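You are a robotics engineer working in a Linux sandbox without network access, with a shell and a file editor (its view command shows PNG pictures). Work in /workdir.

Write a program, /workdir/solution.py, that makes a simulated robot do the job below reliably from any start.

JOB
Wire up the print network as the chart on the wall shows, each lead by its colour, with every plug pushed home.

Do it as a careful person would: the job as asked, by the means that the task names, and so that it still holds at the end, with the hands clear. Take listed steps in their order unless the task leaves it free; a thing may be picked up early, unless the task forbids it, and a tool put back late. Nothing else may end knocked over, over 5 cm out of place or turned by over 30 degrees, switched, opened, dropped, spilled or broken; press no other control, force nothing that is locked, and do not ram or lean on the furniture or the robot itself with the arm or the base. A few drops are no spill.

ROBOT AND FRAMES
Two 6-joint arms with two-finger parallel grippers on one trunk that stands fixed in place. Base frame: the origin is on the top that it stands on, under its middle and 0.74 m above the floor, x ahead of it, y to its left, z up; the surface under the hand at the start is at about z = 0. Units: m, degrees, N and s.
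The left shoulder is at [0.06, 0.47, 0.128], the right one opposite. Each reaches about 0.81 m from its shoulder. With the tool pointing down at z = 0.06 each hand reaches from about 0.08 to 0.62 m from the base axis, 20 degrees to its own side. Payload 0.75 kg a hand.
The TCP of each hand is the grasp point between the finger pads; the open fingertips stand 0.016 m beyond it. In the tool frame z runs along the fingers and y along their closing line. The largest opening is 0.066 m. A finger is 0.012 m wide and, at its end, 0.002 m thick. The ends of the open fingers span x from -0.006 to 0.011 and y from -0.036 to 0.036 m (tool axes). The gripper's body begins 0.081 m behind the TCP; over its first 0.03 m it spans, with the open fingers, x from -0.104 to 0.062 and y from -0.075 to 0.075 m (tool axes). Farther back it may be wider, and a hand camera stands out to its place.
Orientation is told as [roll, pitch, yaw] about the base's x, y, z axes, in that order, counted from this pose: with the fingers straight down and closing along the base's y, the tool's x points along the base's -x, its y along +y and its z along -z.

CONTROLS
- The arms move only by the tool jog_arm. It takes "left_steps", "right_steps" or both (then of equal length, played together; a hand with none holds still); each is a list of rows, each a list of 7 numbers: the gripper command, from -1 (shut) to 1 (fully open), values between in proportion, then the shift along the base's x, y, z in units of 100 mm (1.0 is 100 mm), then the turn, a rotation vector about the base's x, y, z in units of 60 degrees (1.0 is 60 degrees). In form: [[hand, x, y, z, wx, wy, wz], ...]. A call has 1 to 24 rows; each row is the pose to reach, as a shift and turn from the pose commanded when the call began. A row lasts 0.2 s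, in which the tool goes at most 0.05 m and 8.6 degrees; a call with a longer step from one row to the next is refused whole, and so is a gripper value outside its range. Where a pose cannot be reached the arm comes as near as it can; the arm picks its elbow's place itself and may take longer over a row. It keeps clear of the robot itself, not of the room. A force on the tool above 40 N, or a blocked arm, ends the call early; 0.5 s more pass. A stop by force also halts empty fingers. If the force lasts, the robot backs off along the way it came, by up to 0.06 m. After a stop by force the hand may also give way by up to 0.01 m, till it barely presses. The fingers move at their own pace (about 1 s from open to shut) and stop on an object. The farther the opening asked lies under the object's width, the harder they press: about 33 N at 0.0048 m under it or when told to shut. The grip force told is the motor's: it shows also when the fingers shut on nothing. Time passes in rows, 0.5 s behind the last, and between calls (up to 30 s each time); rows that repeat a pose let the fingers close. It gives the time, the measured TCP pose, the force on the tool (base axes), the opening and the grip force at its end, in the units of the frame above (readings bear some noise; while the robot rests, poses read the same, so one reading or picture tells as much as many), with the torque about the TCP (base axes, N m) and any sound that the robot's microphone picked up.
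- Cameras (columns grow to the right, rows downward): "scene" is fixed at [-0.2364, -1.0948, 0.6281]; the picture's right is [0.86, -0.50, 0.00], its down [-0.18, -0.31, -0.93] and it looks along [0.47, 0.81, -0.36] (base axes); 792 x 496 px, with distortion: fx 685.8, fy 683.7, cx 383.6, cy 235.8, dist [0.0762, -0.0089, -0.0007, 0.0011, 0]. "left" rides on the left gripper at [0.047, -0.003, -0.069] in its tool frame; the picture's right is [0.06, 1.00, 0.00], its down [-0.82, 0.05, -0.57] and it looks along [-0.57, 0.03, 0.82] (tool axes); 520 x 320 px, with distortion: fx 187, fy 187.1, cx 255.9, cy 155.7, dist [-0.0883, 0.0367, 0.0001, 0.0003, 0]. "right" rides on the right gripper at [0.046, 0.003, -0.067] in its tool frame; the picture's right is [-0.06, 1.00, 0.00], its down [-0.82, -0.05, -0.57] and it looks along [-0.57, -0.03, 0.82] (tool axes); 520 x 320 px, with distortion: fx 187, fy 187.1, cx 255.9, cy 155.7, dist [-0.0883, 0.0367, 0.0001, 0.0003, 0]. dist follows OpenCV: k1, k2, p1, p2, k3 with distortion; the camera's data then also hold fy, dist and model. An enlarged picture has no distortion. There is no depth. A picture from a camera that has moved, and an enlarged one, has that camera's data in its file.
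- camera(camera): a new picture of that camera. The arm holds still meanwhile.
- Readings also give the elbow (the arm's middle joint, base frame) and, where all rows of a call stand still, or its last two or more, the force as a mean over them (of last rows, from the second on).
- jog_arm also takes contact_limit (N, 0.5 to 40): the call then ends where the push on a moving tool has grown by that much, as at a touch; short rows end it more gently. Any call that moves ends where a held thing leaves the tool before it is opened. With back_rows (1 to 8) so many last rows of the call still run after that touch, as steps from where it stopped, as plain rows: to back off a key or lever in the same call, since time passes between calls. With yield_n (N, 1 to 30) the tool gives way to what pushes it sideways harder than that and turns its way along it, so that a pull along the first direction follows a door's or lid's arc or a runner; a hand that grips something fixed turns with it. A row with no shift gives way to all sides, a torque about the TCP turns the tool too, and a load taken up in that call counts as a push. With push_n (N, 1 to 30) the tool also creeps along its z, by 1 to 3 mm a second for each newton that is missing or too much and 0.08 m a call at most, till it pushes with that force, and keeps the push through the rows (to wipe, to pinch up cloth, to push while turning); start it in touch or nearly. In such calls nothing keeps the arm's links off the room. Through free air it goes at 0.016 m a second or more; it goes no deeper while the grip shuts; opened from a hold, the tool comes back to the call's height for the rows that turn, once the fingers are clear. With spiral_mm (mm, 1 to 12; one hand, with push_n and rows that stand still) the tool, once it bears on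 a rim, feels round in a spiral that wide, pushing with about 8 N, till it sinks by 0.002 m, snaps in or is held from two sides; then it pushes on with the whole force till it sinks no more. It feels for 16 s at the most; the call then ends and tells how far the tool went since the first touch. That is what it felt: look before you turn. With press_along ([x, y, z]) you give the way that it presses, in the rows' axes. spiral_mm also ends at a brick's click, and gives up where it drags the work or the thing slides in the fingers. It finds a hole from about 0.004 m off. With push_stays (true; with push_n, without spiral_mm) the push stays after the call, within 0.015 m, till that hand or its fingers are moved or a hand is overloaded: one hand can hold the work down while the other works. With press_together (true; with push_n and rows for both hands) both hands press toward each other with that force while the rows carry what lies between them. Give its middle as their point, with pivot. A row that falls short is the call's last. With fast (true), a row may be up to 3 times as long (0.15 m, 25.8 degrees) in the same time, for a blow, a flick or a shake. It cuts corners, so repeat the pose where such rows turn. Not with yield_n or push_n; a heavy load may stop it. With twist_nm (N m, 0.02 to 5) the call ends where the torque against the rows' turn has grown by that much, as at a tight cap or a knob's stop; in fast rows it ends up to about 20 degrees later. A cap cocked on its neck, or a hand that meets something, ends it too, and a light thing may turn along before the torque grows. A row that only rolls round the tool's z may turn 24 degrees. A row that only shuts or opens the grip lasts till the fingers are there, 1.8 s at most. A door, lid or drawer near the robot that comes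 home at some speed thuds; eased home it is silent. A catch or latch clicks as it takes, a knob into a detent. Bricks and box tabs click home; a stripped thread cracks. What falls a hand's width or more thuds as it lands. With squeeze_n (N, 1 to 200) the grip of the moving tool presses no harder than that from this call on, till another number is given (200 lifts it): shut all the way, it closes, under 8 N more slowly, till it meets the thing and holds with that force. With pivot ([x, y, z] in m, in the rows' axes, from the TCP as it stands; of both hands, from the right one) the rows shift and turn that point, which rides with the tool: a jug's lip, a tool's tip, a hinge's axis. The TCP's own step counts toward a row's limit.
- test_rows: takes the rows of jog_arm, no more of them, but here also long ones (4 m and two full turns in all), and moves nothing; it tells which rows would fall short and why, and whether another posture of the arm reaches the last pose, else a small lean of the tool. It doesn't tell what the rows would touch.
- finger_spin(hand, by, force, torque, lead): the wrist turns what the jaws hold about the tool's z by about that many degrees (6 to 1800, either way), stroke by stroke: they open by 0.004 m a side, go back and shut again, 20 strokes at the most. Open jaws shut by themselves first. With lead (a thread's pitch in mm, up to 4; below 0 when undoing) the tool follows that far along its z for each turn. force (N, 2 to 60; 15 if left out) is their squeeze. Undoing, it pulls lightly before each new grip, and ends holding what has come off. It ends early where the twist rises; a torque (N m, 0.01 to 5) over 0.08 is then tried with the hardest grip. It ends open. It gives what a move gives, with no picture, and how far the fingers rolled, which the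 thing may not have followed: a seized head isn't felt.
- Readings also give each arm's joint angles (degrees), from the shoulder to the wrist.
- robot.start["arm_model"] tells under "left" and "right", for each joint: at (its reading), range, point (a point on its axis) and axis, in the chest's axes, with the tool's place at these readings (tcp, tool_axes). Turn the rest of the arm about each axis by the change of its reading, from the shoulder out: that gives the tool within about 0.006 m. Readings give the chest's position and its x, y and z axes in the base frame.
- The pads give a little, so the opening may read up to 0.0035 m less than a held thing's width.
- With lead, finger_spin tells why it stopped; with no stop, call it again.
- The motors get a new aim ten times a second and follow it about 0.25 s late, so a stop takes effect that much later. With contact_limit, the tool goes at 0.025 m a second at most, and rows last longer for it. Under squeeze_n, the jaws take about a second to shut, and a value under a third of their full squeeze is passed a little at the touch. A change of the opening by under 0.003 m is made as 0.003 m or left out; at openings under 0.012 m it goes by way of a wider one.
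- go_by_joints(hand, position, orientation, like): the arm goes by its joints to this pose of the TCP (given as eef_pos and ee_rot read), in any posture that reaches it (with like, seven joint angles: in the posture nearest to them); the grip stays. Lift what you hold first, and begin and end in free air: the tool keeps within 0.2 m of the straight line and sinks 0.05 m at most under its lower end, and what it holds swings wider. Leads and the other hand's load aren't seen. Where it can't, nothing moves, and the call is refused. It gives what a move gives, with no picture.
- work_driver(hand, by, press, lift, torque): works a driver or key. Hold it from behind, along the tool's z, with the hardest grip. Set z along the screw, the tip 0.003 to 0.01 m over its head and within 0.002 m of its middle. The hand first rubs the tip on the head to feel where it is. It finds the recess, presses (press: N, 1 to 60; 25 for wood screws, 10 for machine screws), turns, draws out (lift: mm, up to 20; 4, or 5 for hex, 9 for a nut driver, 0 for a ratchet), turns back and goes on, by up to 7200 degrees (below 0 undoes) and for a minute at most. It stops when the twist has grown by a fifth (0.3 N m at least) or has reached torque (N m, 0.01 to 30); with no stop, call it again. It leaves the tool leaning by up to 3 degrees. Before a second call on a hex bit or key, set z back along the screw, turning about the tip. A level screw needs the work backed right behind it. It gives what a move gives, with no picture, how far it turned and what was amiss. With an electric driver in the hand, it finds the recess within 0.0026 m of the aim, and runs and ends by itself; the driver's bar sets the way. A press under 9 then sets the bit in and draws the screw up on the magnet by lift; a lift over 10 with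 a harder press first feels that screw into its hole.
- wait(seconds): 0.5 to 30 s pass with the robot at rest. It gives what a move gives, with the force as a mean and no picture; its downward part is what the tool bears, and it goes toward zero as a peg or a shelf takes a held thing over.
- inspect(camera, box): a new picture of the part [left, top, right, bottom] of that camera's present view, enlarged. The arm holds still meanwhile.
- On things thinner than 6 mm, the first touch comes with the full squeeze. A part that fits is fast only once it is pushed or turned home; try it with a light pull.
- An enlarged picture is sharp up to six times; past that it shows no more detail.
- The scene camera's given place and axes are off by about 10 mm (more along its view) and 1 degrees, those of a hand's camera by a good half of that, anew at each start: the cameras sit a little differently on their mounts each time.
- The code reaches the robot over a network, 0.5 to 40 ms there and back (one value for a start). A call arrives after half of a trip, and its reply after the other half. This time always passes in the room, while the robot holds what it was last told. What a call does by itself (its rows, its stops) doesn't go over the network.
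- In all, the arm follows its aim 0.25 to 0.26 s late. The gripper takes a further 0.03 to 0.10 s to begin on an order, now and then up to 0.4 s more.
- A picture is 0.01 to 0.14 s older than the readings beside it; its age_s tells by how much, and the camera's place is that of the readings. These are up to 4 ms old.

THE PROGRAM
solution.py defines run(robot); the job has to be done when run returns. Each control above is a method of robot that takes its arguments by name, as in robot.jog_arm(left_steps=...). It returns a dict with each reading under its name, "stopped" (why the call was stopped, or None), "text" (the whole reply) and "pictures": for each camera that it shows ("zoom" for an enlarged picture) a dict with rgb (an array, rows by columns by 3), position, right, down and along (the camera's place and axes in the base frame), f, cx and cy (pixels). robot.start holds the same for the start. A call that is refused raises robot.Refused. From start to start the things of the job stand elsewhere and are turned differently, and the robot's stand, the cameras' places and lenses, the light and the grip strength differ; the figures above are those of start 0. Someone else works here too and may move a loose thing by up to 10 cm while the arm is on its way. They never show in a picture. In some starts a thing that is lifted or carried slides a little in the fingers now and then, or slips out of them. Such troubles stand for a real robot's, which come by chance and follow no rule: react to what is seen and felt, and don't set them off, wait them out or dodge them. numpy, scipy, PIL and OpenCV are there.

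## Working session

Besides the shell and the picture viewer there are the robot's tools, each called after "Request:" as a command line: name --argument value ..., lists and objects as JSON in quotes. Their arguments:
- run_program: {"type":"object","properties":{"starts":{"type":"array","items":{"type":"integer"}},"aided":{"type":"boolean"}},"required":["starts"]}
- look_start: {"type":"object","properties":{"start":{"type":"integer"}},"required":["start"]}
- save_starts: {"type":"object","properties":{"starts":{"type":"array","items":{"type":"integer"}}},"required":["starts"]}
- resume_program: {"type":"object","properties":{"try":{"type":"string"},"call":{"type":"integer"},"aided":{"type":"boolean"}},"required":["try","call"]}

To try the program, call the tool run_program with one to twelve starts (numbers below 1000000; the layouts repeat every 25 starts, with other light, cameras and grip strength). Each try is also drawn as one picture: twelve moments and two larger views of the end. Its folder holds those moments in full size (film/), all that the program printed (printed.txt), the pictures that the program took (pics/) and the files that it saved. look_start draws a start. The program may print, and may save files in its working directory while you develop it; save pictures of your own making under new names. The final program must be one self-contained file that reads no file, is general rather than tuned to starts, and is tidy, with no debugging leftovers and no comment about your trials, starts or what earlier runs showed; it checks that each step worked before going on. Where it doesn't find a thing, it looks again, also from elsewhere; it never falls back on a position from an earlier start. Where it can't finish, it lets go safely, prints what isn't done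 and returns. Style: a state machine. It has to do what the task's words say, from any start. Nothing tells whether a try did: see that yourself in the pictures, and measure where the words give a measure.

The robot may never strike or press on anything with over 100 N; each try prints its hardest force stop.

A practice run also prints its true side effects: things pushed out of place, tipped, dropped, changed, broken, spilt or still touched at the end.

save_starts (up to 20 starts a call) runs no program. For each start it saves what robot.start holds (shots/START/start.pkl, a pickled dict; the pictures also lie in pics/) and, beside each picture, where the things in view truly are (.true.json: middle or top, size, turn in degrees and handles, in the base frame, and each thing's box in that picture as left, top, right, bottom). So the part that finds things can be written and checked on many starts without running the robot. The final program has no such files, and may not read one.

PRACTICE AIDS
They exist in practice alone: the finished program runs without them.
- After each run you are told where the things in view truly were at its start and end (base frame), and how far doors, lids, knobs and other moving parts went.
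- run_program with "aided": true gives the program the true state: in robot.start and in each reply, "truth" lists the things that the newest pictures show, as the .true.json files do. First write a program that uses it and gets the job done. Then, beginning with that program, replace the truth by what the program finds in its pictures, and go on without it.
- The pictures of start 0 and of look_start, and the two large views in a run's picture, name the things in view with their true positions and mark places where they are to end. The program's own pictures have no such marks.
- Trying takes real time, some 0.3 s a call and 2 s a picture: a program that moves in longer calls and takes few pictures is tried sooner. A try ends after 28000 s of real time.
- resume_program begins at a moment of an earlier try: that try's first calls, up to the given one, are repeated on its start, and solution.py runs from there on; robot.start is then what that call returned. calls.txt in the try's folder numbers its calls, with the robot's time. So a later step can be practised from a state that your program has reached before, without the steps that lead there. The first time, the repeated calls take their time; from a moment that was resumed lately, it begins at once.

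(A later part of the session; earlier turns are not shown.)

```bash
cd /workdir && cat src/10_geom.py; cat shim.py; cat cfg.json; cat build.py
```

```text
from collections import Counter
from contextlib import suppress
from dataclasses import dataclass

import cv2
import numpy as np
from scipy.linalg import block_diag
from scipy.optimize import lsq_linear
from scipy.spatial.transform import Rotation

MM = 0.001
DEG = np.pi / 180


# ---------------------------------------------------------------------------------------------
# Geometry
# ---------------------------------------------------------------------------------------------

def turn(vector):
    return Rotation.from_rotvec(vector).as_matrix()


def frame(axes=np.eye(3), origin=(0, 0, 0)):
    pose = np.eye(4)
    pose[:3, :3], pose[:3, 3] = axes, origin
    return pose


def inverse(pose):
    return frame(pose[:3, :3].T, -pose[:3, :3].T @ pose[:3, 3])


def apply(pose, points):
    return np.asarray(points) @ pose[:3, :3].T + pose[:3, 3]


def moved(pose, step):
    """The pose shifted by step[:3] and turned about its own origin by step[3:], in outer axes."""
    return frame(turn(step[3:]) @ pose[:3, :3], pose[:3, 3] + step[:3])


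def shifted(pose, shift):
    return frame(pose[:3, :3], pose[:3, 3] + shift)


def between(start, end):
    """The step for which moved(start, step) is end."""
    rotation = Rotation.from_matrix(end[:3, :3] @ start[:3, :3].T)
    return np.r_[end[:3, 3] - start[:3, 3], rotation.as_rotvec()]


def unit(vectors):
    return vectors / (np.linalg.norm(vectors, axis=-1, keepdims=True) + 1e-12)


def heading(pose):
    return np.arctan2(pose[1, 0], pose[0, 0])


def grid(*axes):
    return np.stack(np.meshgrid(*axes, indexing="ij"), axis=-1).reshape(-1, len(axes))


def ramp(values, zero, one):
    return np.clip((values - zero) / (one - zero), 0, 1)


def tool_axes(roll_pitch_yaw):
    return Rotation.from_euler("xyz", roll_pitch_yaw, degrees=True).as_matrix() * [-1, 1, -1]


def tilted(tilt, yaw=0):
    """Tool axes with the fingers leaning forward from straight down, then turned about the vertical."""
    return tool_axes([0, -tilt, yaw])


def spread(shift, angle):
    """A 6 x 6 covariance from standard deviations in mm and degrees (one value or three each)."""
    return np.diag(np.r_[np.ones(3) * shift * MM, np.ones(3) * angle * DEG] ** 2)


def in_axes(covariance, axes):
    both = np.kron(np.eye(2), axes)
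    return both @ covariance @ both.T


class Picture:
    """An undistorted picture of a hand camera, with the camera's pose as the robot reads it."""

    def __init__(self, data):
        self.rgb = np.asarray(data["rgb"], np.float32)
        self.grey = self.rgb.mean(axis=2)
        self.size = np.array(self.grey.shape[::-1])
        self.f = float(data["f"])
        self.centre = np.array([data["cx"], data["cy"]], float)
        axes = Rotation.from_matrix(np.column_stack([data["right"], data["down"], data["along"]]))
        self.read_pose = frame(axes.as_matrix(), data["position"])

    def project(self, points):
        """Pixels of points given in the camera's frame."""
        return points[..., :2] / np.maximum(points[..., 2:], 1e-4) * self.f + self.centre

    def contains(self, pixels, margin=3):
        return np.all((pixels >= margin) & (pixels <= self.size - 1 - margin), axis=-1)

    def on_plane(self, image, to_camera, origin, along_columns, along_rows, size):
        """The image as it lies on a plane, and a mask of the part of the plane that is in view."""
        axes = to_camera[:3, :3]
        columns = np.column_stack([axes @ along_columns, axes @ along_rows, apply(to_camera, origin)])
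        lens = np.array([[self.f, 0, self.centre[0]], [0, self.f, self.centre[1]], [0, 0, 1]])
        flags = cv2.INTER_LINEAR | cv2.WARP_INVERSE_MAP
        flat = cv2.warpPerspective(image, lens @ columns, size, flags=flags,
                                   borderMode=cv2.BORDER_REPLICATE)
        seen = cv2.warpPerspective(np.ones_like(self.grey), lens @ columns, size, flags=flags) > 0.99
        depth = columns[2] @ np.stack([*np.meshgrid(*map(np.arange, size)), np.ones(size[::-1])], 1)
        return flat, seen & (depth > 0)


def sample(image, pixels):
    pixels = pixels.astype(np.float32)
    return cv2.remap(image, pixels[..., 0], pixels[..., 1], cv2.INTER_LINEAR,
                     borderMode=cv2.BORDER_REPLICATE)


def blurred(image, sigma):
    return cv2.GaussianBlur(image, (0, 0), sigma)


def cover(mask, picture, to_camera, solids):
    """Sets the mask to 1 where the convex solids, each given by its corners, show in the picture."""
    for corners in solids:
        points = apply(to_camera, corners)
        if points[:, 2].min() > 5 * MM:
            hull = cv2.convexHull(picture.project(points).astype(np.float32))
            cv2.fillConvexPoly(mask, np.int32(hull * 4), 1, shift=2)
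    return mask


def best_offsets(response, window):
    """For each row of edge responses: the offset of the peak from the middle, and its height."""
    reach = response.shape[1] // 2
    inner = response[:, 1:-1]
    peaks = np.where((inner >= response[:, :-2]) & (inner > response[:, 2:]), inner, 0)
    offsets = np.arange(1 - reach, reach)
    index = np.argmax(peaks * np.exp(-0.5 * (offsets / np.reshape(window, (-1, 1))) ** 2), axis=1)
    rows = np.arange(len(response))
    low, top, high = (response[rows, index + k] for k in range(3))
    fraction = np.clip(0.5 * (low - high) / np.minimum(low - 2 * top + high, -1e-6), -0.5, 0.5)
    return offsets[index] + fraction, peaks[rows, index]


def edge_step(picture, pose, points, normals, offsets, weights, prior, prior_covariance, scale):
    """One robust update of an object's pose in the camera's frame from matched edge points.

    The points (camera frame) were seen `offsets` pixels along their image normals. Returns the new
    pose, what the edges alone tell about it (information matrix), and each point's final weight.
    """
    depth = points[:, 2:]
    gradient = np.c_[normals, -np.sum(normals * points[:, :2], axis=1) / depth[:, 0]]
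    gradient *= picture.f / depth
    jacobian = np.c_[gradient, np.cross(points - pose[:3, 3], gradient)]
    stiffness = np.linalg.inv(prior_covariance)
    pull = stiffness @ between(pose, prior)
    step = np.zeros(6)
    for width in (4 * scale, 2 * scale, scale, scale):
        fit = np.clip(1 - ((offsets - jacobian @ step) / width) ** 2, 0, 1) ** 2
        weighted = jacobian.T * (weights * fit)
        information = weighted @ jacobian
        step = np.linalg.solve(information + stiffness, weighted @ offsets + pull)
    return moved(pose, step), information, fit * (weights > 0)
# ---- development shim: logging and checkpoints
import pickle,traceback,os,sys,json,copy
np.set_printoptions(precision=1,suppress=True,linewidth=200)
_CFG=json.load(open('/workdir/cfg.json'))
_U=np.r_[[1e3]*3,[1/DEG]*3]; _LOG=[]; _S=dict(calls=0,state='',job=None); _F=None
def _p(*a): print(*a,file=_F,flush=True)
def _e(T): return np.r_[T[:3,3]*1e3,Rotation.from_matrix(T[:3,:3]).as_euler('xyz',degrees=True)]
class _Robot:
    def __init__(s,r): s.r=r; s.start=r.start; s.Refused=r.Refused
    def __getattr__(s,n):
        f=getattr(s.r,n)
        def g(**k):
            _S['calls']+=1; r=f(**k); _S['t']=r.get('t',_S.get('t')); return r
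        return g
def _wrap(cls,name,after):
    f=getattr(cls,name)
    def g(s,*a,**k):
        r=f(s,*a,**k); after(s,r,*a,**k); return r
    setattr(cls,name,g)
def _look(a,V,*x,**k):
    P=V.picture; t=_S['job'].task
    _LOG.append(dict(rgb=np.uint8(P.rgb),f=P.f,cx=P.centre[0],cy=P.centre[1],right=[1,0,0],down=[0,1,0],along=[0,0,1],position=[0,0,0],tag=_S['state'],hand=a.hand,cam=a.camera,tool=a.tool,gap=a.gap,tic=a.calibration.tool_in_camera,row=a.calibration.row(),fits=[],seated=[SOCKETS.index(s) for s in _S['job'].seated],
        task=t and dict(colour=t.colour,kind=t.kind,held=t.held,plug=t.plug.pose,socket=t.socket and SOCKETS.index(t.socket)),truth=a.reply.get('truth')))
    _p('    pic',len(_LOG)-1,'marks',V.landmarks,_S.pop('loc',''))
_wrap(Arm,'look',_look)
def _loc(s,r,P,prior,S,h):
    d=between(prior,r[0]); _S['loc']='%d %s chi %.0f'%(len(r[2]),d*_U,d@np.linalg.solve(S,d))
_wrap(Fronts,'locate',_loc)
def _ref(V,r,colour,kind,*a,**k):
    if _LOG: _LOG[-1]['fits'].append((colour,kind,r))
_wrap(View,'refine',_ref)
_MOVES=[]
_play0=Arm.play
def _play1(a,aims,*x,**k):
    q0,a0=a.joints,a.aim
    try: r=_play0(a,aims,*x,**k)
    except Setback: _play(a,'x',aims); raise
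    _MOVES.append(dict(hand=a.hand,state=_S['state'],q0=q0,a0=a0,aims=np.array(aims),q=a.joints,stopped=r,k=k,fr=a.friction,F=a.reading('force'),call=_S['calls'])); return r
Arm.play=_play1
def _play(a,r,aims,touching=False,**k):
    t=_S['job'].task; h=a.hand
    ex=[l.replace('the commanded pose is now the measured one','').replace('tool went since the first touch','went') for l in a.reply['text'].split('\n') if l and not l.startswith(('left_','right_','chest','t:','left joints','right joints','stops so far'))]
    if _S['state']=='grasp' and not r: _p('    #%d err'%_S['calls'],between(_S['job'].grasp_pose(),a.tool)[:3]*1e3,'F',a.reading('force'),'gap %.1f'%(a.gap*1e3),' '.join(ex)[:200]); return
    if _S['state'] in ('align','enter','push','withdraw') or r or ex or _S['state'] in _CFG.get('trace',()):
        pos='tip %s'%_e(a.tool@t.held@frame(origin=(BODY/2+t.shape.nose_length,0,0))).__sub__(np.r_[t.socket.pose[:3,3]*1e3,0,0,0]) if t and t.held is not None and t.socket else 'tool %s'%(a.tool[:3,3]*1e3)
        _p('    #%d'%_S['calls'],pos,'F',a.reading('force'),'gap %.1f'%(a.gap*1e3),' '.join(ex)[:230])
_wrap(Arm,'play',_play)
_wrap(Job,'find_held',lambda j,r,*a,**k:_p('    held',_e(frame(tilted(j.task.tilt))@r[0]),'%.2f was %.2f'%r[1:],_e(frame(tilted(j.task.tilt))@j.task.held)[[0,2,4]],'gap %.1f'%(j.task.arm.gap*1e3),j.task.arm.reading('grasp_force')))
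_wrap(Job,'find_in_socket',lambda j,r,v,s:_p('    INSOCKET',s.name,'yaw %.0f out %.1f score %.2f'%(heading(r.pose)/DEG,-apply(r.pose,[BODY/2,0,0])[0]*1e3,r.score)))
def _fc(v,r,*a,**k): _LOG[-1]['cord']=r; _p('    cord',' '.join('%.0f'%(9*x[1]) for x in r))
_wrap(View,'follow_cord',_fc)
def _cg(j,r,v): _LOG[-1]['grip']=r[1]; _p('    cordgrasp',r[0].hand,_e(r[1]@frame(tilted(0).T)))
_wrap(Job,'cord_grasp',_cg)
_wrap(Job,'descend',lambda j,r,w,g:_p('    descended',between(g,j.task.arm.tool)[:3]*1e3,'gap %.1f'%(j.task.arm.gap*1e3)) if _S['state']=='take_cord' else 0)
_wrap(Job,'handy_spot',lambda j,r,*a:_p('    spot',_e(r)[[0,1,5]]))
_wrap(View,'covered',lambda v,r,*a:_p('    covered %.2f'%r))
_wrap(Job,'after_setback',lambda j,r,s,t:_p('  !! SETBACK',s.__name__,j.task and j.task.socket.name,type(t).__name__,str(t)[:150],'->',r and r.__name__))
_ff=fit_fingers
def fit_fingers(*a): r=_ff(*a); _p('    fingers %.2f'%r[1]); return r
_tc=terminal_colours
def terminal_colours(*a): r=_tc(*a); _p('    chart',' '.join(r)); return r
def _name(s): return getattr(s,'__name__',None)
def _dump(job,state):
    for a in (job.left,job.right): a.robot,a._r=None,a.reply; a.reply={k:v for k,v in a.reply.items() if k!='pictures'}
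    tr,job.troubles=job.troubles,None
    try: b=_pk(job)
    finally:
        job.troubles=tr
        for a in (job.left,job.right): a.robot=_S['robot']; a.reply=a.__dict__.pop('_r')
    open('ck/%d.pkl'%_S['calls'],'wb').write(pickle.dumps((b,state)))
def _pk(job):
    import io
    class Pk(pickle.Pickler):
        def persistent_id(s,o):
            if isinstance(o,Socket): return ('S',SOCKETS.index(o))
            if isinstance(o,type) and o.__name__ in globals() and globals()[o.__name__] is o and o.__module__==Job.__module__: return ('C',o.__name__)
        def reducer_override(s,o):
            if type(o).__module__==Job.__module__ and not isinstance(o,type) and hasattr(o,'__dict__') and not callable(o):
                return object.__new__,(type(o),),{k:v for k,v in o.__dict__.items() if k!='_r'}
            return NotImplemented
    f=io.BytesIO(); Pk(f).dump(job); return f.getvalue()
def _unpk(b):
    import io
    class Un(pickle.Unpickler):
        def persistent_load(s,i): return SOCKETS[i[1]] if i[0]=='S' else globals()[i[1]]
    return Un(io.BytesIO(b)).load()
class _Done(BaseException): pass
def _step(job,state):
    n=_name(state); _S['state']=n; t=job.task
    if n=='choose' and len(job.seated)>=_CFG.get('limit',99) or n==_CFG.get('until') or _S['calls']>_CFG.get('calls',1200): raise _Done
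    if n in('approach','take_cord'): _p('==',t.colour,t.socket and t.socket.name,t.arm.hand,t.tilt,'INDIRECT-CORD' if n=='take_cord' else '' if t.direct else 'INDIRECT',_e(t.plug.pose),'%.2f'%t.plug.score)
    if n=='choose': _p('  loose',' '.join('%s(%s)'%(c[:3],';'.join('%.0f,%.0f,%.0f,%.1f'%(*_e(p.pose)[[0,1,5]],p.score) for p in v)) for c,v in job.loose.items() if v))
    _p('  %s #%d t=%s'%(n,_S['calls'],_S.get('t')),*(['RUNUP %.0f'%(t.run_up*1e3)] if n=='grasp' and t.run_up else []))
    if n=='approach' and _CFG.get('dragall') and not job.setbacks[t.socket]: t.by_cord=True; return job.take_cord
    _dump(job,n); return state()
if hasattr(Job,'step'): Job.step=lambda j,s:_step(j,s)
def run(robot):
    global _F
    _F=open('log.txt','w'); os.makedirs('ck',exist_ok=True); R=_S['robot']=_Robot(robot)
    try:
        if not robot.start['t']: job=_S['job']=Job(R); state=job.choose
        else:
            d,c=_CFG['resume']; b,n=pickle.load(open(f'/workdir/runs/{d}/ck/{c}.pkl','rb')); job=_S['job']=_unpk(b); _S['calls']=c
            for k,v in Job(_Robot(type('R',(),dict(start=pickle.load(open('/workdir/shots/0/start.pkl','rb')),Refused=None))())).__dict__.items(): job.__dict__.setdefault(k,v)
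            for a in (job.left,job.right): a.robot=R
            job.troubles=Setback,robot.Refused
            state=getattr(job,_CFG.get('state',n))
        if 'exec' in _CFG: exec(open('/workdir/'+_CFG['exec']).read(),dict(globals(),job=job))
        else: job.run(state)
    except _Done: pass
    except Exception: traceback.print_exc(file=_F)
    _p('END',_S.get('t'),_S['calls'],'seated',len(job.seated),'checked',len(job.checked)); pickle.dump((_LOG,{}),open('pics.pkl','wb')); pickle.dump(_MOVES,open('moves.pkl','wb'))
{}
import glob,sys
def core(): return ''.join(open(f).read() for f in sorted(glob.glob('/workdir/src/*.py')))
if __name__=='__main__':
    s=core(); open('/workdir/core.py','w').write(s)
    if len(sys.argv)>1:
        open('/workdir/solution.py','w').write(s if sys.argv[1]=='final' else s+'\n\n'+''.join(open(a).read() for a in sys.argv[1:]))
```

```bash
cd /workdir && cat t9.py; cat sm.py; cat lg.sh; cat pk.py; cat cr.py; cat mv.py; cat lv.py; cat ed.py; cat dev.py
```

```text
from dev import *
import glob
rows=[]
for d in sorted(sum((glob.glob(f"runs/{r}_*") for r in sys.argv[1:]),[])):
    L,_=pickle.load(open(d+'/pics.pkl','rb'))
    for i,p in enumerate(L):
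        if p['tag']!='lift': continue
        k=p['task']; V=view_of(p); T=V.to_camera@p['tool']@k['held']; sh=SHAPES[k['kind']]; c=k['colour'].replace('grey','shaded grey')
        s=[]
        for y in (-5,-2.5,0,2.5,5):
            z=sh.height/2/MM-1 if k['kind']!='dc' else np.sqrt(36-y*y)
            s.append(1-sample(V.likeness(c),V.picture.project(apply(T,grid(np.arange(-13,9),[y],[z])*MM))[None]).mean())
        rows.append((max(s),d[5:],i,k['colour'],np.round(s,2),V.covered(c,p['tool']@k['held'])))
rows.sort(key=lambda r:-r[0]); print(len(rows))
for r in rows[:24]: print(*r[1:5],'%.2f'%r[5])
open('/tmp/args','w').write(' '.join(f'{r[1]}:{r[2]}' for r in rows[:24]))
# sm.py RUNPREFIX [v]: one line for each plug (v) or only the troubles
import sys,re,glob
v=len(sys.argv)>2
for d in sorted(glob.glob(f'/workdir/runs/{sys.argv[1]}*')):
    try: L=open(d+'/log.txt').read().split('\n')
    except: continue
    print('###',d.split('/')[-1],[l for l in L if l.startswith('END')])
    cur=None; st=''; out=[]; bad=False; chk=[]
    def flush():
        global cur,bad
        if cur and (v or bad): print(cur)
        cur=None; bad=False
    tip=None
    for l in L:
        m=re.match(r'  (\w+) #(\d+)',l)
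        if l.startswith('=='):
            flush(); cur=re.sub(r'\s+',' ',l[3:]); cur=re.sub(r'\[ ?(\S+) (\S+) (\S+) \S+ \S+ (\S+?) ?\]',lambda m:'(%.0f,%.0f,%.0f;%.0f)'%tuple(map(float,m.groups())),cur); bad='INDIRECT' in l; continue
        if m:
            if st=='align' and tip and cur: cur+=' at(%s,%s,%s)'%tuple(tip[:3])
            if st=='push' and cur: cur+=' push%d->(%s,%s,%s)'%(n-1,*tip[:3]); bad|=n>7
            st=m[1]; n=0
            if st in('approach','take_cord') and cur: cur='#'+m[2]+' '+cur
            if st in('withdraw','put_down') and cur: cur+=' '+st.upper()+'#'+m[2]; bad=True
            if st in ('check','search','finish'): flush()
            if 'RUNUP' in l: cur+=' RU'+l.split()[-1]
            if st=='search': print('  SEARCH #'+m[2])
            continue
        t=re.search(r'tip \[([^\]]*)\]',l)
        if t:
            tip=t[1].split(); n+=1
            if st=='enter' and n==1: cur+=' E:%s(%s,%s,%s)'%('snap' if 'snap' in l else 'sank' if 'sank' in l else 'none',*tip[:3])
        if 'held [' in l and st=='examine' and cur:
            h=re.search(r'held \[([^\]]*)\] (\S+)',l); x=h[1].split(); cur+=' h(%s,%s,%s|%s)'%(x[0],x[2],x[4],h[2])
        if 'INSOCKET' in l and st=='check': x=l.split(); chk.append('' if abs(float(x[-3])-.5)<1.6 and float(x[-1])>.55 and abs(float(x[-5]))<7 else ' '.join(x[1:-6])+':'+x[-5]+'°/'+x[-3]+'/'+x[-1])
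        if 'SETBACK' in l:
            if cur: cur+=' !!'+re.sub(r' [A-Z][A-Z 12]+ (Setback|Unreachable)',':',l[13:150]).split(' -> ')[0]; bad=True
            else: print(l[:200])
        elif re.search('leant|blocked|limit|thud|Error|left the|heard: (?!snap)',l):
            s=' <<'+re.sub(r'.*gap \S+','',l)[:90]+'>>'
            if cur: cur+=s; bad=True
            else: print(l[:200])
    flush(); print('  check',len(chk),' '.join(c for c in chk if c))
#!/bin/bash
# lg.sh run from to : the log between two calls
awk -v a=$2 -v b=$3 '/^  [a-z_]+ #/{n=substr($2,2)+0} n>=a&&n<=b' runs/$1/log.txt | grep -v '^  loose' | sed -E 's/ +/ /g; s/stopped in row [0-9]+ \((left|right) hand\)://; s/pic ([0-9]+) marks ([0-9]+).*/pic \1 m\2/' | cut -c1-${4:-170}
# pk.py run from to [from to..]: which pictures, by state
import sys,re
st='';c=0;o=[];R=list(map(int,sys.argv[2:]))
for l in open(f'/workdir/runs/{sys.argv[1]}/log.txt'):
    m=re.match(r'  (\w+) #(\d+)',l)
    if m: st,c=m[1],int(m[2])
    m=re.match(r'    pic (\d+)',l)
    if m and any(a<=c<=b for a,b in zip(R[::2],R[1::2])): o.append(f'{m[1]}:{st[:3]}{c}')
print(sys.argv[1],*o)
# cr.py cols halfsize scale run:i,j .. : crops around the task's plug
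from dev import *
from mont import mont
ims=[]; H=int(sys.argv[2]); k=float(sys.argv[3])
for a in sys.argv[4:]:
    r,ids=a.split(':'); L,_=pickle.load(open(f'runs/{r}/pics.pkl','rb'))
    for i in map(int,ids.split(',')):
        p=L[i]; V=type('V',(),dict(picture=Picture(p),to_camera=inverse(p['cam']))); t=p['task']
        T=t['plug'] if t['held'] is None else p['tool']@t['held']
        u=np.int32(V.picture.project(apply(V.to_camera@T,[0.004,0,0])))+300; im=cv2.copyMakeBorder(np.uint8(255*(V.picture.rgb[:,:,::-1]/255.)**0.7),300,300,300,300,0)
        h=H if t['held'] is None else int(H*1.5)
        im=cv2.resize(im[u[1]-h:u[1]+h,u[0]-h*3//4:u[0]+h*3//4][::-1,::-1],(int(1.5*H*k),int(2*H*k)),interpolation=cv2.INTER_CUBIC); cv2.putText(im,f"s{r.split('start')[1]} {i}",(3,14),0,0.5,(255,0,255),1); ims.append(im)
mont(ims,'v/a.png',int(sys.argv[1]),flip=False)
# mv.py cols scale run:i,j,k run:i,.. : pictures of several runs
from dev import *
from mont import mont
ims=[]; k=float(sys.argv[2])
for a in sys.argv[3:]:
    r,ids=a.split(':'); L,_=pickle.load(open(f'runs/{r}/pics.pkl','rb'))
    for i in map(int,ids.split(',')):
        p=L[i]; V=type('V',(),dict(picture=Picture(p),to_camera=inverse(p['cam']))); im=canvas(V,k)
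        if 'grip' in p:
            for u in V.picture.project(apply(V.to_camera@p['grip'],hand_points(NARROW)[:4])): cv2.circle(im,np.int32(u*k),3,(255,255,0),-1)
        im=np.ascontiguousarray(im[::-1,::-1]); cv2.putText(im,f"s{r.split('start')[1]} {i} {p['tag']}",(3,14),0,0.5,(255,0,255),1); ims.append(im)
mont(ims,'v/a.png',int(sys.argv[1]),flip=False)
# lv.py run cols scale expr : pictures with fits drawn
from dev import *
from mont import mont
L,_=pickle.load(open(f'runs/{sys.argv[1]}/pics.pkl','rb')); ims=[]; k=float(sys.argv[3])
for i,p in enumerate(L):
    if eval(sys.argv[4]):
        V=type('V',(),dict(picture=Picture(p),to_camera=inverse(p['cam']))); im=canvas(V,k)
        if len(sys.argv)<6:
            for c,kind,pose in p['fits']: draw(im,V,kind,pose,k)
            for T,sh in p.get('cord',()): cv2.circle(im,np.int32(V.picture.project(apply(V.to_camera,T[:3,3]))*k),2,(255,0,255),-1)
            if 'grip' in p:
                for u in V.picture.project(apply(V.to_camera@p['grip'],hand_points(NARROW)[:4])): cv2.circle(im,np.int32(u*k),3,(255,255,0),-1)
        im=np.ascontiguousarray(im[::-1,::-1]); cv2.putText(im,f"{i} {p['tag']}",(3,14),0,0.5,(255,0,255),1); ims.append(im)
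mont(ims,'v/a.png',int(sys.argv[2]),flip=False)
def sub(path,old,new,count=1):
    path='/workdir/'+{'A':'src/50_arm.py','J':'src/70_job.py','P':'src/40_plugs.py','C':'src/45_chart.py','S':'shim.py','R':'src/30_row.py','G':'src/10_geom.py','F':'src/35_fingers.py'}.get(path,path)
    s=open(path).read(); assert old in s,(path,old); open(path,'w').write(s.replace(old,new,count))
# development helpers on top of core
import sys,pickle,time,os
sys.path.insert(0,'/workdir')
from core import *
np.set_printoptions(precision=2,suppress=True,linewidth=170)
U=np.r_[[1e3]*3,[1/DEG]*3]
FR=Fronts()
LOG=[]
def snap(arm,box,tag='',**kw):
    r=arm.robot.inspect(camera=arm.hand,box=[float(b) for b in box]); d=dict(r['pictures']['zoom'])
    d.update(hand=arm.hand,tag=tag,truth=r.get('truth'),cam=arm.camera,tool=arm.tool,gap=arm.gap,q=arm.joints,lean=arm.lean,tic=arm.calibration.tool_in_camera,row=arm.calibration.row(),**kw)
    LOG.append(d); return Picture(d)
def observe(arm,P,hidden=None,wide=False):
    c=arm.calibration; cam,S,_=c.predict(arm.joints,arm.lean); sd=np.sqrt(np.diag(S))
    start=cam; reaches=(1.6,1,.6,.4,.4)
    if hidden is None: hidden=finger_mask(P,arm.gap,c.tool_in_camera)
    if wide:
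        start=FR.search(P,cam,np.arange(-0.11,0.09,0.01),[0],np.array([-4,0,4])*DEG,(120,25))[0]; reaches=(4,3,2.5,2,1.6,1,.6,.4,.4)
    elif sd[:3].max()>1.5*MM:
        start=FR.search(P,cam,np.arange(-1,2)*sd[0],[0],[0],(15,15))[0]; reaches=(3,2,1.6,1,.6,.4,.4)
    seen,I,m=FR.fit(P,start,cam,S,hidden,reaches)
    d=between(cam,seen); chi=d@np.linalg.solve(S,d)
    print('  obs',arm.hand[0],len(m),d*U,'chi %.1f'%chi,'sd',sd*U)
    if len(m)>60 and chi<120: c.correct(arm.joints,arm.lean,seen,I)
    LOG[-1].update(prior=cam,S=S,start=start,seen=seen,n=len(m),cam=arm.camera,tool=arm.tool)
def setup(arm):
    s=arm.side; c=arm.calibration; B=inverse(c.row())
    arm.move(B@frame(tilted(-10),[0.30,0.22*s,0.17]),opening=0.03,rest=1)
    t,share=fit_fingers(snap(arm,[130,60,390,220],'finger'),arm.gap,c.tool_in_camera); print('fingers',share,between(c.tool_in_camera,t)*U)
    c.tool_in_camera=t; c.camera_in_tool=inverse(t)
    arm.move(B@frame(tilted(25),[0.33,0.15*s,0.17]),opening=FULL_GAP,rest=1)
    observe(arm,snap(arm,[130,40,390,200],'far'),wide=True); print(c.state[:3]*[1e3,1e3,1/DEG])
    for y,d,tl,yw in (((0.0,0.2,(25,35,15),(15,30,0)),(0.23,0.17,(15,25),(-15,0)),(0.02,0.16,(35,25,45),(0,15,30))) if s>0 else ((-0.17,0.2,(25,35,15),(15,30,0)),(-0.43,0.17,(15,25),(-15,0)),(-0.17,0.16,(35,25,45),(0,15,30)))):
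        v=arm.viewpoint(np.array([0,y,0.05]),d,3,tl,yw)
        if v is None: print('no view',y); continue
        arm.travel(v); observe(arm,snap(arm,[130,60,390,220],'cal'))
    print(c.state[:3]*[1e3,1e3,1/DEG],c.state[3:9]/DEG,c.state[9:15]/DEG)
def show(arm,t=''):
    r=arm.reply; h=arm.hand; T=arm.tool
    print(t,'t=%.1f'%r['t'],T[:3,3]*1e3,'F',r[h+'_force'],'gap',r[h+'_finger_gap'],r[h+'_grasp_force'],r['stopped'] or '',[l for l in r['text'].split('\n') if not l.startswith(('left_','right_','chest','t:','left joints','right joints'))])
def save(**kw): pickle.dump((LOG,kw),open('pics.pkl','wb'))
def settle(arm,G,n=4,tol=0.4*MM,**kw):
    for i in range(n):
        arm.move(G,**kw); e=between(arm.tool,G); print('   err',e*U)
        if np.linalg.norm(e[:3])<tol and np.linalg.norm(e[3:])<0.4*DEG: break
def revive(robot,hand,cal,lean,opening):
    a=Arm.__new__(Arm); a.robot,a.hand=robot,hand; a.side=1 if hand=='left' else -1
    a.kinematics=cal.kinematics; a.calibration=cal; a.take_in(robot.start); a.aim=a.joints+lean*FRICTION; a.opening=opening; a.home_joints=a.joints
    return a
def raw(a,rows,**kw):
    g=2*a.opening/FULL_GAP-1
    a.take_in(a.robot.jog_arm(**{a.hand+'_steps':[[g,*map(float,np.array(r)/U/([.1]*3+[60*DEG]*3))] for r in rows]},**kw))
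def truth(a,name):
    for t in a.reply.get('truth') or []:
        if name in t['name']: print('   ',t['name'],t['centre'],t.get('yaw'),t.get('tilt'))
KP=np.array([68,230,260,50,90,10.])
def sounds(a): return [l for l in a.reply['text'].split('\n') if not l.startswith(('left_','right_','chest','t:','left joints','right joints'))]
KIND=dict(red='dc',orange='dc',yellow='lan',green='lan',blue='lan',black='usb',grey='usb')
def view_of(p):
    P=Picture(p); return View(P,p['cam'],finger_mask(P,p['gap'],p['tic']))
def canvas(V,k=2): return cv2.resize(np.uint8(V.picture.rgb[:,:,::-1]),None,fx=k,fy=k,interpolation=cv2.INTER_CUBIC)
def draw(im,V,kind,pose,k=2,col=(255,0,255),nose=True):
    sh=SHAPES[kind]
    for parts,cov in (((sh.body,BOOT),(CORD,)),((sh.nose,),(sh.body,)))[:1+nose]:
        pts,_=silhouette(V.picture,V.to_camera@pose,parts,cov,1.2*MM)
        for u in V.picture.project(pts): cv2.circle(im,np.int32((u*k+k/2-.5)*16),10,col,-1,cv2.LINE_AA,4)
def eul(T): return Rotation.from_matrix(T[:3,:3]).as_euler('xyz',degrees=True)
```

```bash
cd /workdir && python3 sm.py 041 v | cut -c1-170 | head -120
```

```text
### 041_start25 ['END 665.5 410 seated 14 checked 14']
#36 orange POWER DC B right 30 (-63,-434,7;-39) 0.97 h(3.3,-10.7,-0.|0.93) at(-1.9,0.,1.2) E:snap(7.9,0.1,-0.1) push0->(7.9,0.1,-0.1)
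#59 orange LABEL PRINTER DC IN right 30 (-47,-390,7;-4) 0.97 h(4.3,-11.1,0.2|0.97) at(-2.4,-0.2,1.1) E:snap(7.,0.2,-0.1) push0->(7.,0.2,0.)
#79 blue COMPUTER LAN left 30 (-155,166,7;0) 0.99 h(4.4,-11.7,2.|0.96) at(-1.6,0.8,1.2) E:sank(6.9,-0.2,2.7) push2->(11.4,-0.5,2.9)
#105 black COMPUTER USB left 35 (-83,315,6;22) 0.95 h(3.,-12.4,-0.1|1.00) at(-2.8,0.4,1.5) E:snap(7.5,-0.4,-0.3) push0->(7.5,-0.4,-0.3)
#127 black DISK USB left 15 (-101,364,6;29) 0.96 h(4.5,-13.7,-0.8|1.00) at(-1.3,0.7,2.7) E:sank(4.5,-0.2,-0.1) push1->(7.7,-0.3,0.3)
#150 red POWER DC A right 30 (-110,-312,7;-19) 0.99 h(2.8,-10.9,0.2|0.92) at(-2.9,-0.3,0.6) E:snap(7.7,-0.,0.5) push0->(7.7,-0.1,0.6)
#173 yellow GATEWAY WAN left 30 (-52,44,7;14) 0.53 h(5.,-10.3,1.2|0.90) at(-1.2,0.4,2.1) E:sank(6.4,0.1,0.6) push3->(11.7,0.,1.)
#202 blue GATEWAY LAN 1 left 25 (-140,109,7;-48) 0.98 RU12 h(3.2,-10.7,2.1|0.94) at(-1.2,0.9,2.9) E:sank(6.5,-0.3,0.4) push4->(11.6,-0.4,0.9)
#228 yellow MODEM OUT left 30 INDIRECT-CORD (-51,98,7;13) 0.97
#239 yellow MODEM OUT left 30 (-74,150,7;30) 0.96 h(4.3,-9.8,1.4|0.90) at(-1.3,0.5,2.6) E:sank(6.8,-0.4,0.5) push3->(11.6,0.2,0.8)
#262 red PRINT SERVER DC IN right 25 (-95,-264,7;40) 0.99 h(3.3,-12.1,1.|0.86) at(-1.4,-1.,2.9) E:snap(8.2,0.3,0.1) push0->(8.2,0.3,0.1)
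#283 grey LABEL PRINTER USB right 45 (-54,-199,6;-19) 0.56 h(3.1,-11.5,-0.8|0.95) at(-1.7,-0.2,0.6) E:snap(7.,0.5,0.) push0->(7.,0.4,0.)
#306 grey PRINT SERVER USB right 30 (-38,-155,6;13) 0.52 h(4.4,-14.1,-0.3|1.00) at(-0.8,-0.3,2.2) E:none(4.1,0.6,-1.1) push3->(8.2,0.,-1.3)
#331 green PRINT SERVER LAN right 30 (-44,-62,7;18) 0.99 RU24 h(2.8,-11.1,0.1|0.97) at(-1.1,-0.3,1.6) E:none(8.3,1.1,-0.2) push2->(12.6,0.3,-0.1)
#358 green GATEWAY LAN 2 right 30 (-60,-37,7;16) 0.99 h(2.5,-11.9,-0.2|0.96) at(-2.4,-0.9,1.8) E:none(-0.4,5.5,-1.2) WITHDRAW#378 h(2.5,-12.,-0.3|0.96) at(-0.4,-1.9,2.7) 
  check 14 
### 041_start27 ['END 797.4 504 seated 14 checked 14']
#36 orange POWER DC B right 30 (-77,-456,7;-19) 0.96 h(3.1,-12.1,-0.5|1.00) at(-2.2,0.5,1.5) E:snap(7.7,0.,0.7) push0->(7.7,0.,0.7)
#59 black DISK USB left 30 (-163,288,6;35) 0.95 h(3.8,-13.2,-0.2|1.00) at(-0.9,-0.1,2.3) E:snap(9.2,0.3,-0.1) push0->(9.2,0.2,-0.1)
#83 black COMPUTER USB left 25 (-113,235,6;-45) 0.97 h(3.1,-14.4,-0.5|1.00) at(-0.7,0.2,3.3) E:snap(8.4,-0.4,-0.7) push0->(8.4,-0.4,-0.6)
#104 blue COMPUTER LAN left 30 (-84,184,7;6) 0.96 h(3.1,-10.9,1.|0.84) at(-1.5,0.6,0.5) E:sank(8.,-0.5,0.7) push2->(12.1,-0.1,0.8)
#129 grey PRINT SERVER USB right 30 (-46,-161,6;15) 0.61 h(3.,-13.,-0.5|0.90) at(-2.7,-0.4,1.8) E:snap(7.6,0.2,-0.5) push0->(7.6,0.2,-0.5)
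#152 green PRINT SERVER LAN right 30 (-38,-81,7;11) 0.98 h(2.8,-10.6,0.5|0.95) at(-0.6,-1.1,1.5) E:snap(12.7,0.8,-0.2) push0->(12.7,0.8,-0.2)
#175 green GATEWAY LAN 2 right 30 (-50,-29,7;10) 1.00 h(3.5,-11.9,-0.4|1.00) at(-0.2,-1.2,2.5) E:snap(12.6,0.9,0.) push0->(12.6,0.9,0.)
#196 blue GATEWAY LAN 1 left 30 (-68,126,7;-19) 0.99
#200 blue GATEWAY LAN 1 left 30 INDIRECT-CORD (-69,128,8;-19) 1.00
#211 blue GATEWAY LAN 1 left 25 (-136,100,7;-45) 0.96 RU36 h(5.3,-10.6,-9.5|0.72) at(-1.6,0.8,2.1) E:none(0.7,-8.7,-5.1) WITHDRAW#231 h(4.4,-9.9,-7.5|0.69) at(-2.9,1.1,1.
#265 yellow MODEM OUT left 30 (-59,68,7;-4) 0.93 RU12 h(3.5,-10.2,1.5|0.87) at(-2.9,0.7,1.2) E:snap(11.3,-0.8,0.7) push0->(11.3,-0.8,0.7)
#288 yellow GATEWAY WAN left 30 (-73,21,7;-18) 0.70 RU12 h(4.9,-11.2,-0.5|0.84) at(-1.,0.2,2.) E:snap(12.3,-0.8,0.1) push0->(12.3,-0.8,0.1)
#310 orange LABEL PRINTER DC IN right 30 (-55,-401,7;-11) 0.49 h(4.7,-10.6,1.|0.90) at(-1.7,-0.,1.6) E:snap(8.1,0.1,-0.3) push0->(8.,0.2,-0.3)
#336 red POWER DC A right 30 INDIRECT-CORD (-55,-311,7;50) 0.99 << heard: pop, pop>>
  SEARCH #359
  SEARCH #363
#365 orange POWER DC B right 30 (-113,-382,8;-12) 0.92 h(1.8,-10.7,-0.3|1.00) at(-2.,0.1,1.5) E:snap(8.2,0.1,0.8) push0->(8.2,-0.,0.8)
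#388 orange LABEL PRINTER DC IN right 25 (-105,-339,7;14) 0.96 h(3.5,-12.4,-0.5|1.00) at(-2.,-0.2,1.6) E:snap(8.7,0.1,-1.1) push0->(8.8,0.1,-1.1)
#409 red POWER DC A right 30 (-177,-303,7;9) 0.74 RU24 h(2.3,-10.7,-0.|0.98) at(-1.3,0.3,3.) E:snap(8.3,0.1,0.4) push0->(8.3,0.1,0.4)
#432 grey LABEL PRINTER USB right 30 (-31,-215,6;14) 0.63 h(3.2,-14.9,-0.3|0.90) at(-3.2,-0.3,1.9) E:snap(7.5,0.2,-0.3) push0->(7.5,0.3,-0.3)
#452 red PRINT SERVER DC IN right 30 (-168,-271,7;67) 0.99
#455 red PRINT SERVER DC IN right 30 INDIRECT-CORD (-169,-270,8;67) 0.82
#466 red PRINT SERVER DC IN right 30 (-109,-209,7;54) 0.99 h(1.8,-11.2,-0.5|0.99) at(-2.1,-0.5,1.6) E:snap(8.3,0.6,1.1) push0->(8.2,0.6,1.1)
  check 30 LABEL PRINTER DC IN:0°/16.7/0.00 POWER DC B:0°/13.6/0.00 LABEL PRINTER DC IN:0°/14.0/0.00 POWER DC B:0°/14.0/0.00 MODEM OUT:-0°/0.9/0.26 GATEWAY WAN:1°/-0.3/0.
### 041_start29 ['END 1526.6 919 seated 12 checked 12']
#36 red PRINT SERVER DC IN right 30 (-94,-266,7;16) 0.99 h(3.2,-11.,-0.4|0.89) at(-1.8,-0.6,1.4) E:none(4.,-0.4,-1.8) push12->(17.1,-0.6,-4.) WITHDRAW#68 h(-10.3,-9.5,-10
#78 red PRINT SERVER DC IN right 30 (-90,-222,7;3) 0.99 h(3.9,-11.3,-0.6|0.89) at(-1.6,-0.5,1.6) E:snap(9.5,-0.3,0.3) push0->(9.5,-0.3,0.3)
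#102 black DISK USB left 30 (-32,269,6;-1) 0.93 RU12 h(4.9,-13.,-0.3|1.00) at(-1.2,-0.1,1.9) E:snap(8.5,-0.4,-0.1) push0->(8.5,-0.4,-0.)
#127 black COMPUTER USB left 30 (-39,217,6;-1) 0.90 h(3.3,-14.4,0.4|1.00) at(-1.3,0.7,2.1) E:snap(7.8,-0.1,-0.1) push0->(7.8,-0.1,0.1)
#148 blue COMPUTER LAN left 20 (-140,207,7;-38) 0.96 !!approach: the plug is not where it was
#155 blue COMPUTER LAN left 25 (-101,253,7;-14) 0.93 RU36 << heard: pop>> h(2.1,-9.9,4.8|0.69) at(-2.1,1.1,1.5) E:none(6.7,0.9,1.7) push1->(10.6,0.8,1.7)
  SEARCH #191
#196 black COMPUTER USB left 30 INDIRECT-CORD (-9,232,6;10) 0.37 !!take_cord: no place to take the cord
#202 black COMPUTER USB left 40 INDIRECT-CORD (-12,233,6;-7) 0.63
#215 orange POWER DC B right 25 (-97,-468,7;28) 0.96 h(3.5,-10.5,-0.6|0.91) at(-1.5,0.3,1.3) E:snap(7.4,0.3,0.9) push0->(7.4,0.3,0.9)
#239 black COMPUTER USB left 25 INDIRECT-CORD (-78,236,6;-25) 0.96 !!take_cord: the fingers don't hold the cord
#252 green GATEWAY LAN 2 left 30 (-53,-43,7;8) 0.99 h(2.7,-10.2,0.7|0.87) at(-1.,1.1,1.1) E:sank(6.,-0.3,0.4) push4->(11.3,-0.6,0.6)
#280 black COMPUTER USB left 25 (-72,228,6;-24) 0.90 RU24 << heard: pop>> h(2.3,-7.9,11.9|0.53) at(-0.9,-1.9,3.) E:none(-3.3,14.8,-2.) WITHDRAW#302 h(3.1,-7.9,0.6|0.50) a
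  SEARCH #327
  SEARCH #350
  SEARCH #372
#374 orange LABEL PRINTER DC IN right 20 (-72,-384,7;18) 0.98 h(4.3,-11.5,-0.5|0.96) at(-1.7,-0.,1.6) E:snap(7.9,0.1,0.8) push0->(7.9,0.1,0.9)
#396 red POWER DC A right 30 (-79,-319,7;-28) 0.99 h(2.7,-11.6,-0.6|0.92) at(-2.1,0.,1.4) E:snap(7.9,-0.1,1.3) push0->(7.8,0.1,1.3)
#416 grey LABEL PRINTER USB right 30 (-139,-182,6;1) 0.50 h(4.6,-14.1,-0.4|0.99) at(-2.5,-0.7,1.6) E:snap(5.9,-0.2,0.7) push0->(5.9,-0.2,0.7)
#438 grey PRINT SERVER USB right 30 (-131,-132,6;56) 0.74 RU12 h(4.7,-14.2,-0.|0.99) at(-3.4,-0.6,1.8) E:sank(3.7,0.4,0.2) push2->(7.4,0.1,0.2)
#462 green PRINT SERVER LAN right 30 (-46,-96,7;7) 0.99 h(3.1,-11.,1.4|0.95) at(-2.2,-0.3,1.3) E:sank(6.5,0.6,0.6) push3->(11.5,0.1,0.3)
#485 yellow MODEM OUT left 30 (-46,78,7;7) 0.98 h(2.5,-10.3,1.3|0.83) at(-1.2,0.6,1.9) E:sank(6.8,-0.8,1.1) push1->(11.3,-0.8,1.3)
#510 yellow GATEWAY WAN left 30 (-39,27,7;-8) 0.96 h(4.4,-11.1,1.|0.88) at(-1.4,2.4,0.5) E:sank(6.1,-0.9,0.6) push3->(11.5,-0.2,0.9)
#534 blue GATEWAY LAN 1 left 30 (-153,96,7;-79) 0.98 h(2.,-11.6,1.1|0.96) at(-3.4,0.6,1.6) E:sank(7.5,-0.9,0.5) push4->(11.7,-0.4,0.8)
#560 blue COMPUTER LAN left 30 INDIRECT-CORD (-22,238,7;-50) 0.88 << heard: pop>>
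  SEARCH #584
#587 black COMPUTER USB left 30 (-41,246,6;13) 0.70 h(0.6,-10.9,8.6|0.91) at(-2.,0.6,1.) E:snap(8.2,-0.2,0.3) push0->(8.2,-0.2,0.4)
#608 blue COMPUTER LAN left 15 INDIRECT-CORD (-75,177,7;-81) 0.91 << heard: pop>>
  SEARCH #634
#639 blue COMPUTER LAN left 30 (-207,246,7;88) 0.96 h(4.2,-9.6,2.6|0.81) at(-1.3,1.4,2.1) E:none(1.5,-1.7,-0.7) WITHDRAW#657 h(4.3,-9.7,3.6|0.83) at(-1.9,0.7,0.8) E:none(
#703 black DISK USB left 30 (-68,289,6;36) 0.96 h(3.4,-13.9,-0.2|1.00) at(-1.3,0.1,2.) E:snap(8.,-0.2,-0.2) push0->(8.,-0.2,-0.1)
#726 blue COMPUTER LAN left 30 (-104,207,7;-2) 0.94 h(4.8,-7.4,1.7|0.71) at(-1.3,0.5,1.7) E:none(1.1,-0.3,-1.6) WITHDRAW#745 h(5.1,-7.6,1.5|0.68) at(-1.4,1.7,1.5) E:none(
#793 blue COMPUTER LAN left 40 (-87,234,7;20) 0.93 h(-3.9,-10.4,5.9|0.96) !!examine: the plug has slid too far in the fingers PUT_DOWN#803
#809 black COMPUTER USB left 35 (-228,238,6;108) 0.72 !!approach: the plug is not where it was
#816 blue COMPUTER LAN left 25 INDIRECT-CORD (-85,192,7;7) 0.93
#827 black COMPUTER USB left 25 INDIRECT-CORD (-156,286,6;48) 0.37
#838 black COMPUTER USB left 60 INDIRECT-CORD (-236,262,8;171) 0.98 !!take_cord: no place to take the cord
#844 blue COMPUTER LAN left 25 (-134,161,7;-50) 0.95 h(3.6,-13.3,-4.2|1.00) at(-2.8,0.4,1.9) E:none(2.,-3.4,-2.6) WITHDRAW#862 h(3.3,-13.1,-3.4|1.00) at(-1.5,-0.2,2.4) E:
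  check 58 COMPUTER USB:1°/8.3/0.05 DISK USB:-0°/0.3/0.51 COMPUTER USB:0°/6.4/0.07 COMPUTER LAN:-0°/12.7/0.00 DISK USB:-0°/0.3/0.52 COMPUTER USB:0°/0.5/0.38 COMPUTER LAN:
### 041_start30 ['END 920.7 545 seated 14 checked 14']
#36 orange POWER DC B right 20 (-86,-443,7;15) 0.96 h(3.6,-9.5,-0.3|0.86) at(-2.,0.1,1.4) E:snap(6.9,0.3,0.6) push0->(6.9,0.3,0.6)
#59 black COMPUTER USB left 20 (-82,309,6;-6) 0.92 h(4.,-14.5,-0.5|0.98) at(-0.2,0.8,2.7) E:snap(8.7,0.1,-0.4) push0->(8.7,0.2,-0.4)
#84 black DISK USB left 25 (-72,360,6;16) 0.99 h(3.6,-14.3,-0.5|1.00) at(-2.2,0.4,2.) E:snap(8.8,0.1,-0.8) push0->(8.8,0.1,-0.7)
#106 green GATEWAY LAN 2 left 40 (-30,91,7;-17) 0.96 h(3.3,-9.4,-5.1|0.93) at(-2.9,0.9,0.8) E:none(5.2,-3.6,4.3) push1->(5.3,-4.6,4.4) WITHDRAW#127 h(2.,-9.3,22.|0.70) !!
#136 yellow GATEWAY WAN left 35 (-34,141,7;-4) 0.93 h(2.5,-11.6,0.9|0.87) at(-2.2,0.5,1.) E:sank(6.2,-0.4,0.7) push2->(10.3,0.1,0.8)
#160 grey PRINT SERVER USB right 30 (-51,-170,6;-10) 0.50 h(4.6,-13.3,-0.2|1.00) at(-1.,-0.8,1.6) E:snap(7.4,0.2,0.1) push0->(7.4,0.2,0.1)
#187 green PRINT SERVER LAN right 30 (-121,-53,7;-6) 0.99 h(2.2,-10.3,2.9|0.95) at(-2.3,-0.8,0.9) E:sank(6.7,1.,0.9) push3->(12.,0.6,1.1)
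#213 green GATEWAY LAN 2 right 35 (-126,-31,7;53) 0.95 h(-2.,-13.5,-3.5|1.00) at(-2.7,-1.1,1.4) E:none(2.1,3.,-3.4) WITHDRAW#231 h(-2.3,-13.4,-3.1|1.00) at(-1.1,-3.5,-0.1
  SEARCH #281
#283 blue GATEWAY LAN 1 left 30 (-128,131,7;3) 0.98 h(1.4,-11.,-3.7|0.97) at(-2.,1.,1.2) E:none(-0.5,-3.8,1.9) WITHDRAW#304 h(1.6,-11.3,-4.4|0.92) at(-1.4,0.2,2.9) E:none
#327 blue GATEWAY LAN 1 left 30 (-88,4,7;-5) 0.96 h(-0.8,-6.2,13.4|0.70) at(-3.,1.5,1.3) E:none(6.8,-0.,-0.) push2->(9.8,0.2,0.2)
#352 blue COMPUTER LAN left 30 (-120,167,7;49) 0.96 h(3.4,-11.1,1.5|0.94) at(-1.7,0.7,1.2) E:snap(11.1,-0.3,0.6) push0->(11.1,-0.3,0.6)
#374 yellow MODEM OUT left 30 (-80,148,7;43) 0.93 !!approach: the plug is not where it was
#381 yellow MODEM OUT left 30 (-55,167,7;33) 0.93 h(6.5,-10.5,0.7|0.87) at(-2.6,1.,0.9) E:snap(12.,-0.5,-0.1) push0->(12.,-0.6,-0.1)
#402 green GATEWAY LAN 2 left 25 INDIRECT-CORD (-58,-53,7;25) 0.85
#414 green GATEWAY LAN 2 right 30 (-130,-20,7;69) 0.93 h(4.8,-11.1,-1.7|0.86) at(-3.4,-0.3,1.4) E:sank(7.6,1.4,0.4) push4->(12.2,1.7,0.7)
#439 orange LABEL PRINTER DC IN right 25 (-74,-379,8;24) 0.98 h(4.6,-11.8,0.1|0.89) at(-1.4,-0.3,2.2) E:snap(8.6,0.5,-0.6) push0->(8.6,0.5,-0.6)
#461 red POWER DC A right 20 (-111,-331,7;25) 0.99 h(2.9,-11.6,0.2|0.98) at(-1.8,-0.2,1.6) E:snap(8.4,0.3,0.1) push0->(8.5,0.4,0.2)
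#485 grey LABEL PRINTER USB right 30 (-37,-226,6;4) 0.42 h(3.5,-15.1,-0.|1.00) at(-1.3,-0.3,0.5) E:snap(8.,0.3,0.4) push0->(8.,0.3,0.5)
#509 red PRINT SERVER DC IN right 25 (-130,-286,7;49) 0.99 h(2.1,-11.8,0.5|0.92) at(-1.2,-1.4,1.3) E:snap(8.5,0.8,0.1) push0->(8.5,0.9,0.1)
  check 14 
### 041_start31 ['END 593.5 391 seated 14 checked 14']
#36 red PRINT SERVER DC IN right 35 (-38,-252,7;-11) 0.98 h(3.,-11.6,-0.2|0.83) at(-0.8,-0.3,2.8) E:snap(8.3,0.2,-0.3) push0->(8.3,0.2,-0.3)
#61 yellow MODEM OUT left 30 (-46,61,7;-12) 0.95 h(0.9,-11.4,2.1|0.97) at(-1.2,-0.6,2.2) E:snap(11.5,-1.,0.5) push0->(11.5,-1.1,0.5)
#85 yellow GATEWAY WAN left 30 (-58,9,7;-16) 0.93 h(2.,-9.8,1.6|0.87) at(-3.2,1.1,1.6) E:snap(11.2,-1.5,0.6) push0->(11.2,-1.5,0.7)
#106 black COMPUTER USB left 30 (-39,298,6;15) 0.95 h(2.5,-12.9,0.|1.00) at(-3.1,1.,1.8) E:snap(8.5,-0.5,-0.4) push0->(8.5,-0.5,-0.3)
#128 black DISK USB left 30 (-54,350,6;10) 0.91 h(14.,-13.9,-1.9|0.77) !!examine: the plug has slid too far in the fingers PUT_DOWN#138
#144 black DISK USB left 30 (-144,352,6;48) 0.79 h(4.9,-13.3,-0.8|1.00) at(-1.7,0.2,1.5) E:snap(9.1,-0.1,-0.) push0->(9.1,-0.1,-0.)
#168 orange POWER DC B right 30 (-104,-475,7;-30) 0.94 h(2.7,-9.8,0.7|0.94) at(-1.9,0.5,1.) E:snap(7.8,0.2,-0.4) push0->(7.8,0.2,-0.4)
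#193 orange LABEL PRINTER DC IN right 30 (-47,-418,7;-3) 0.95 h(3.4,-11.9,-0.1|0.94) at(-1.3,-0.1,2.2) E:snap(7.,0.4,-0.5) push0->(7.,0.5,-0.5)
#214 red POWER DC A right 35 (-56,-304,7;-10) 0.99 h(3.6,-12.,0.2|0.83) at(-2.6,-1.,0.9) E:snap(8.,0.1,0.5) push0->(8.,0.1,0.5)
#234 grey LABEL PRINTER USB right 30 (-136,-182,6;11) 0.55 h(4.2,-13.2,-0.7|0.99) at(-0.8,-0.5,2.) E:none(5.2,0.4,-0.6) push1->(8.2,0.5,-0.5)
#259 grey PRINT SERVER USB right 30 (-137,-133,6;52) 0.69 RU24 h(4.8,-12.9,-0.5|0.99) at(-1.7,-1.2,1.1) E:snap(8.1,0.4,-1.) push0->(8.1,0.4,-0.9)
#281 green PRINT SERVER LAN right 30 (-29,-93,7;12) 0.98 h(3.2,-12.5,-0.2|0.86) at(-2.3,-1.4,1.5) E:snap(13.,0.5,-0.4) push0->(13.,0.5,-0.4)
#307 green GATEWAY LAN 2 right 30 (-43,-41,7;6) 0.96 h(2.8,-13.,-0.8|0.99) at(-1.,-0.1,3.2) E:sank(8.,0.7,0.3) push3->(12.5,0.1,-0.1)
#331 blue GATEWAY LAN 1 left 30 (-76,179,7;21) 0.97 h(1.7,-10.1,-2.3|0.86) at(-1.2,1.5,0.6) E:sank(5.6,-1.,1.9) push2->(11.4,-0.8,2.2)
#357 blue COMPUTER LAN left 30 (-96,219,7;48) 0.97 h(2.9,-11.2,1.3|0.82) at(-1.3,0.4,1.3) E:snap(12.,-0.4,0.6) push0->(12.,-0.2,0.6)Exception ignored on flushing sys.stdout:
BrokenPipeError: [Errno 32] Broken pipe
```

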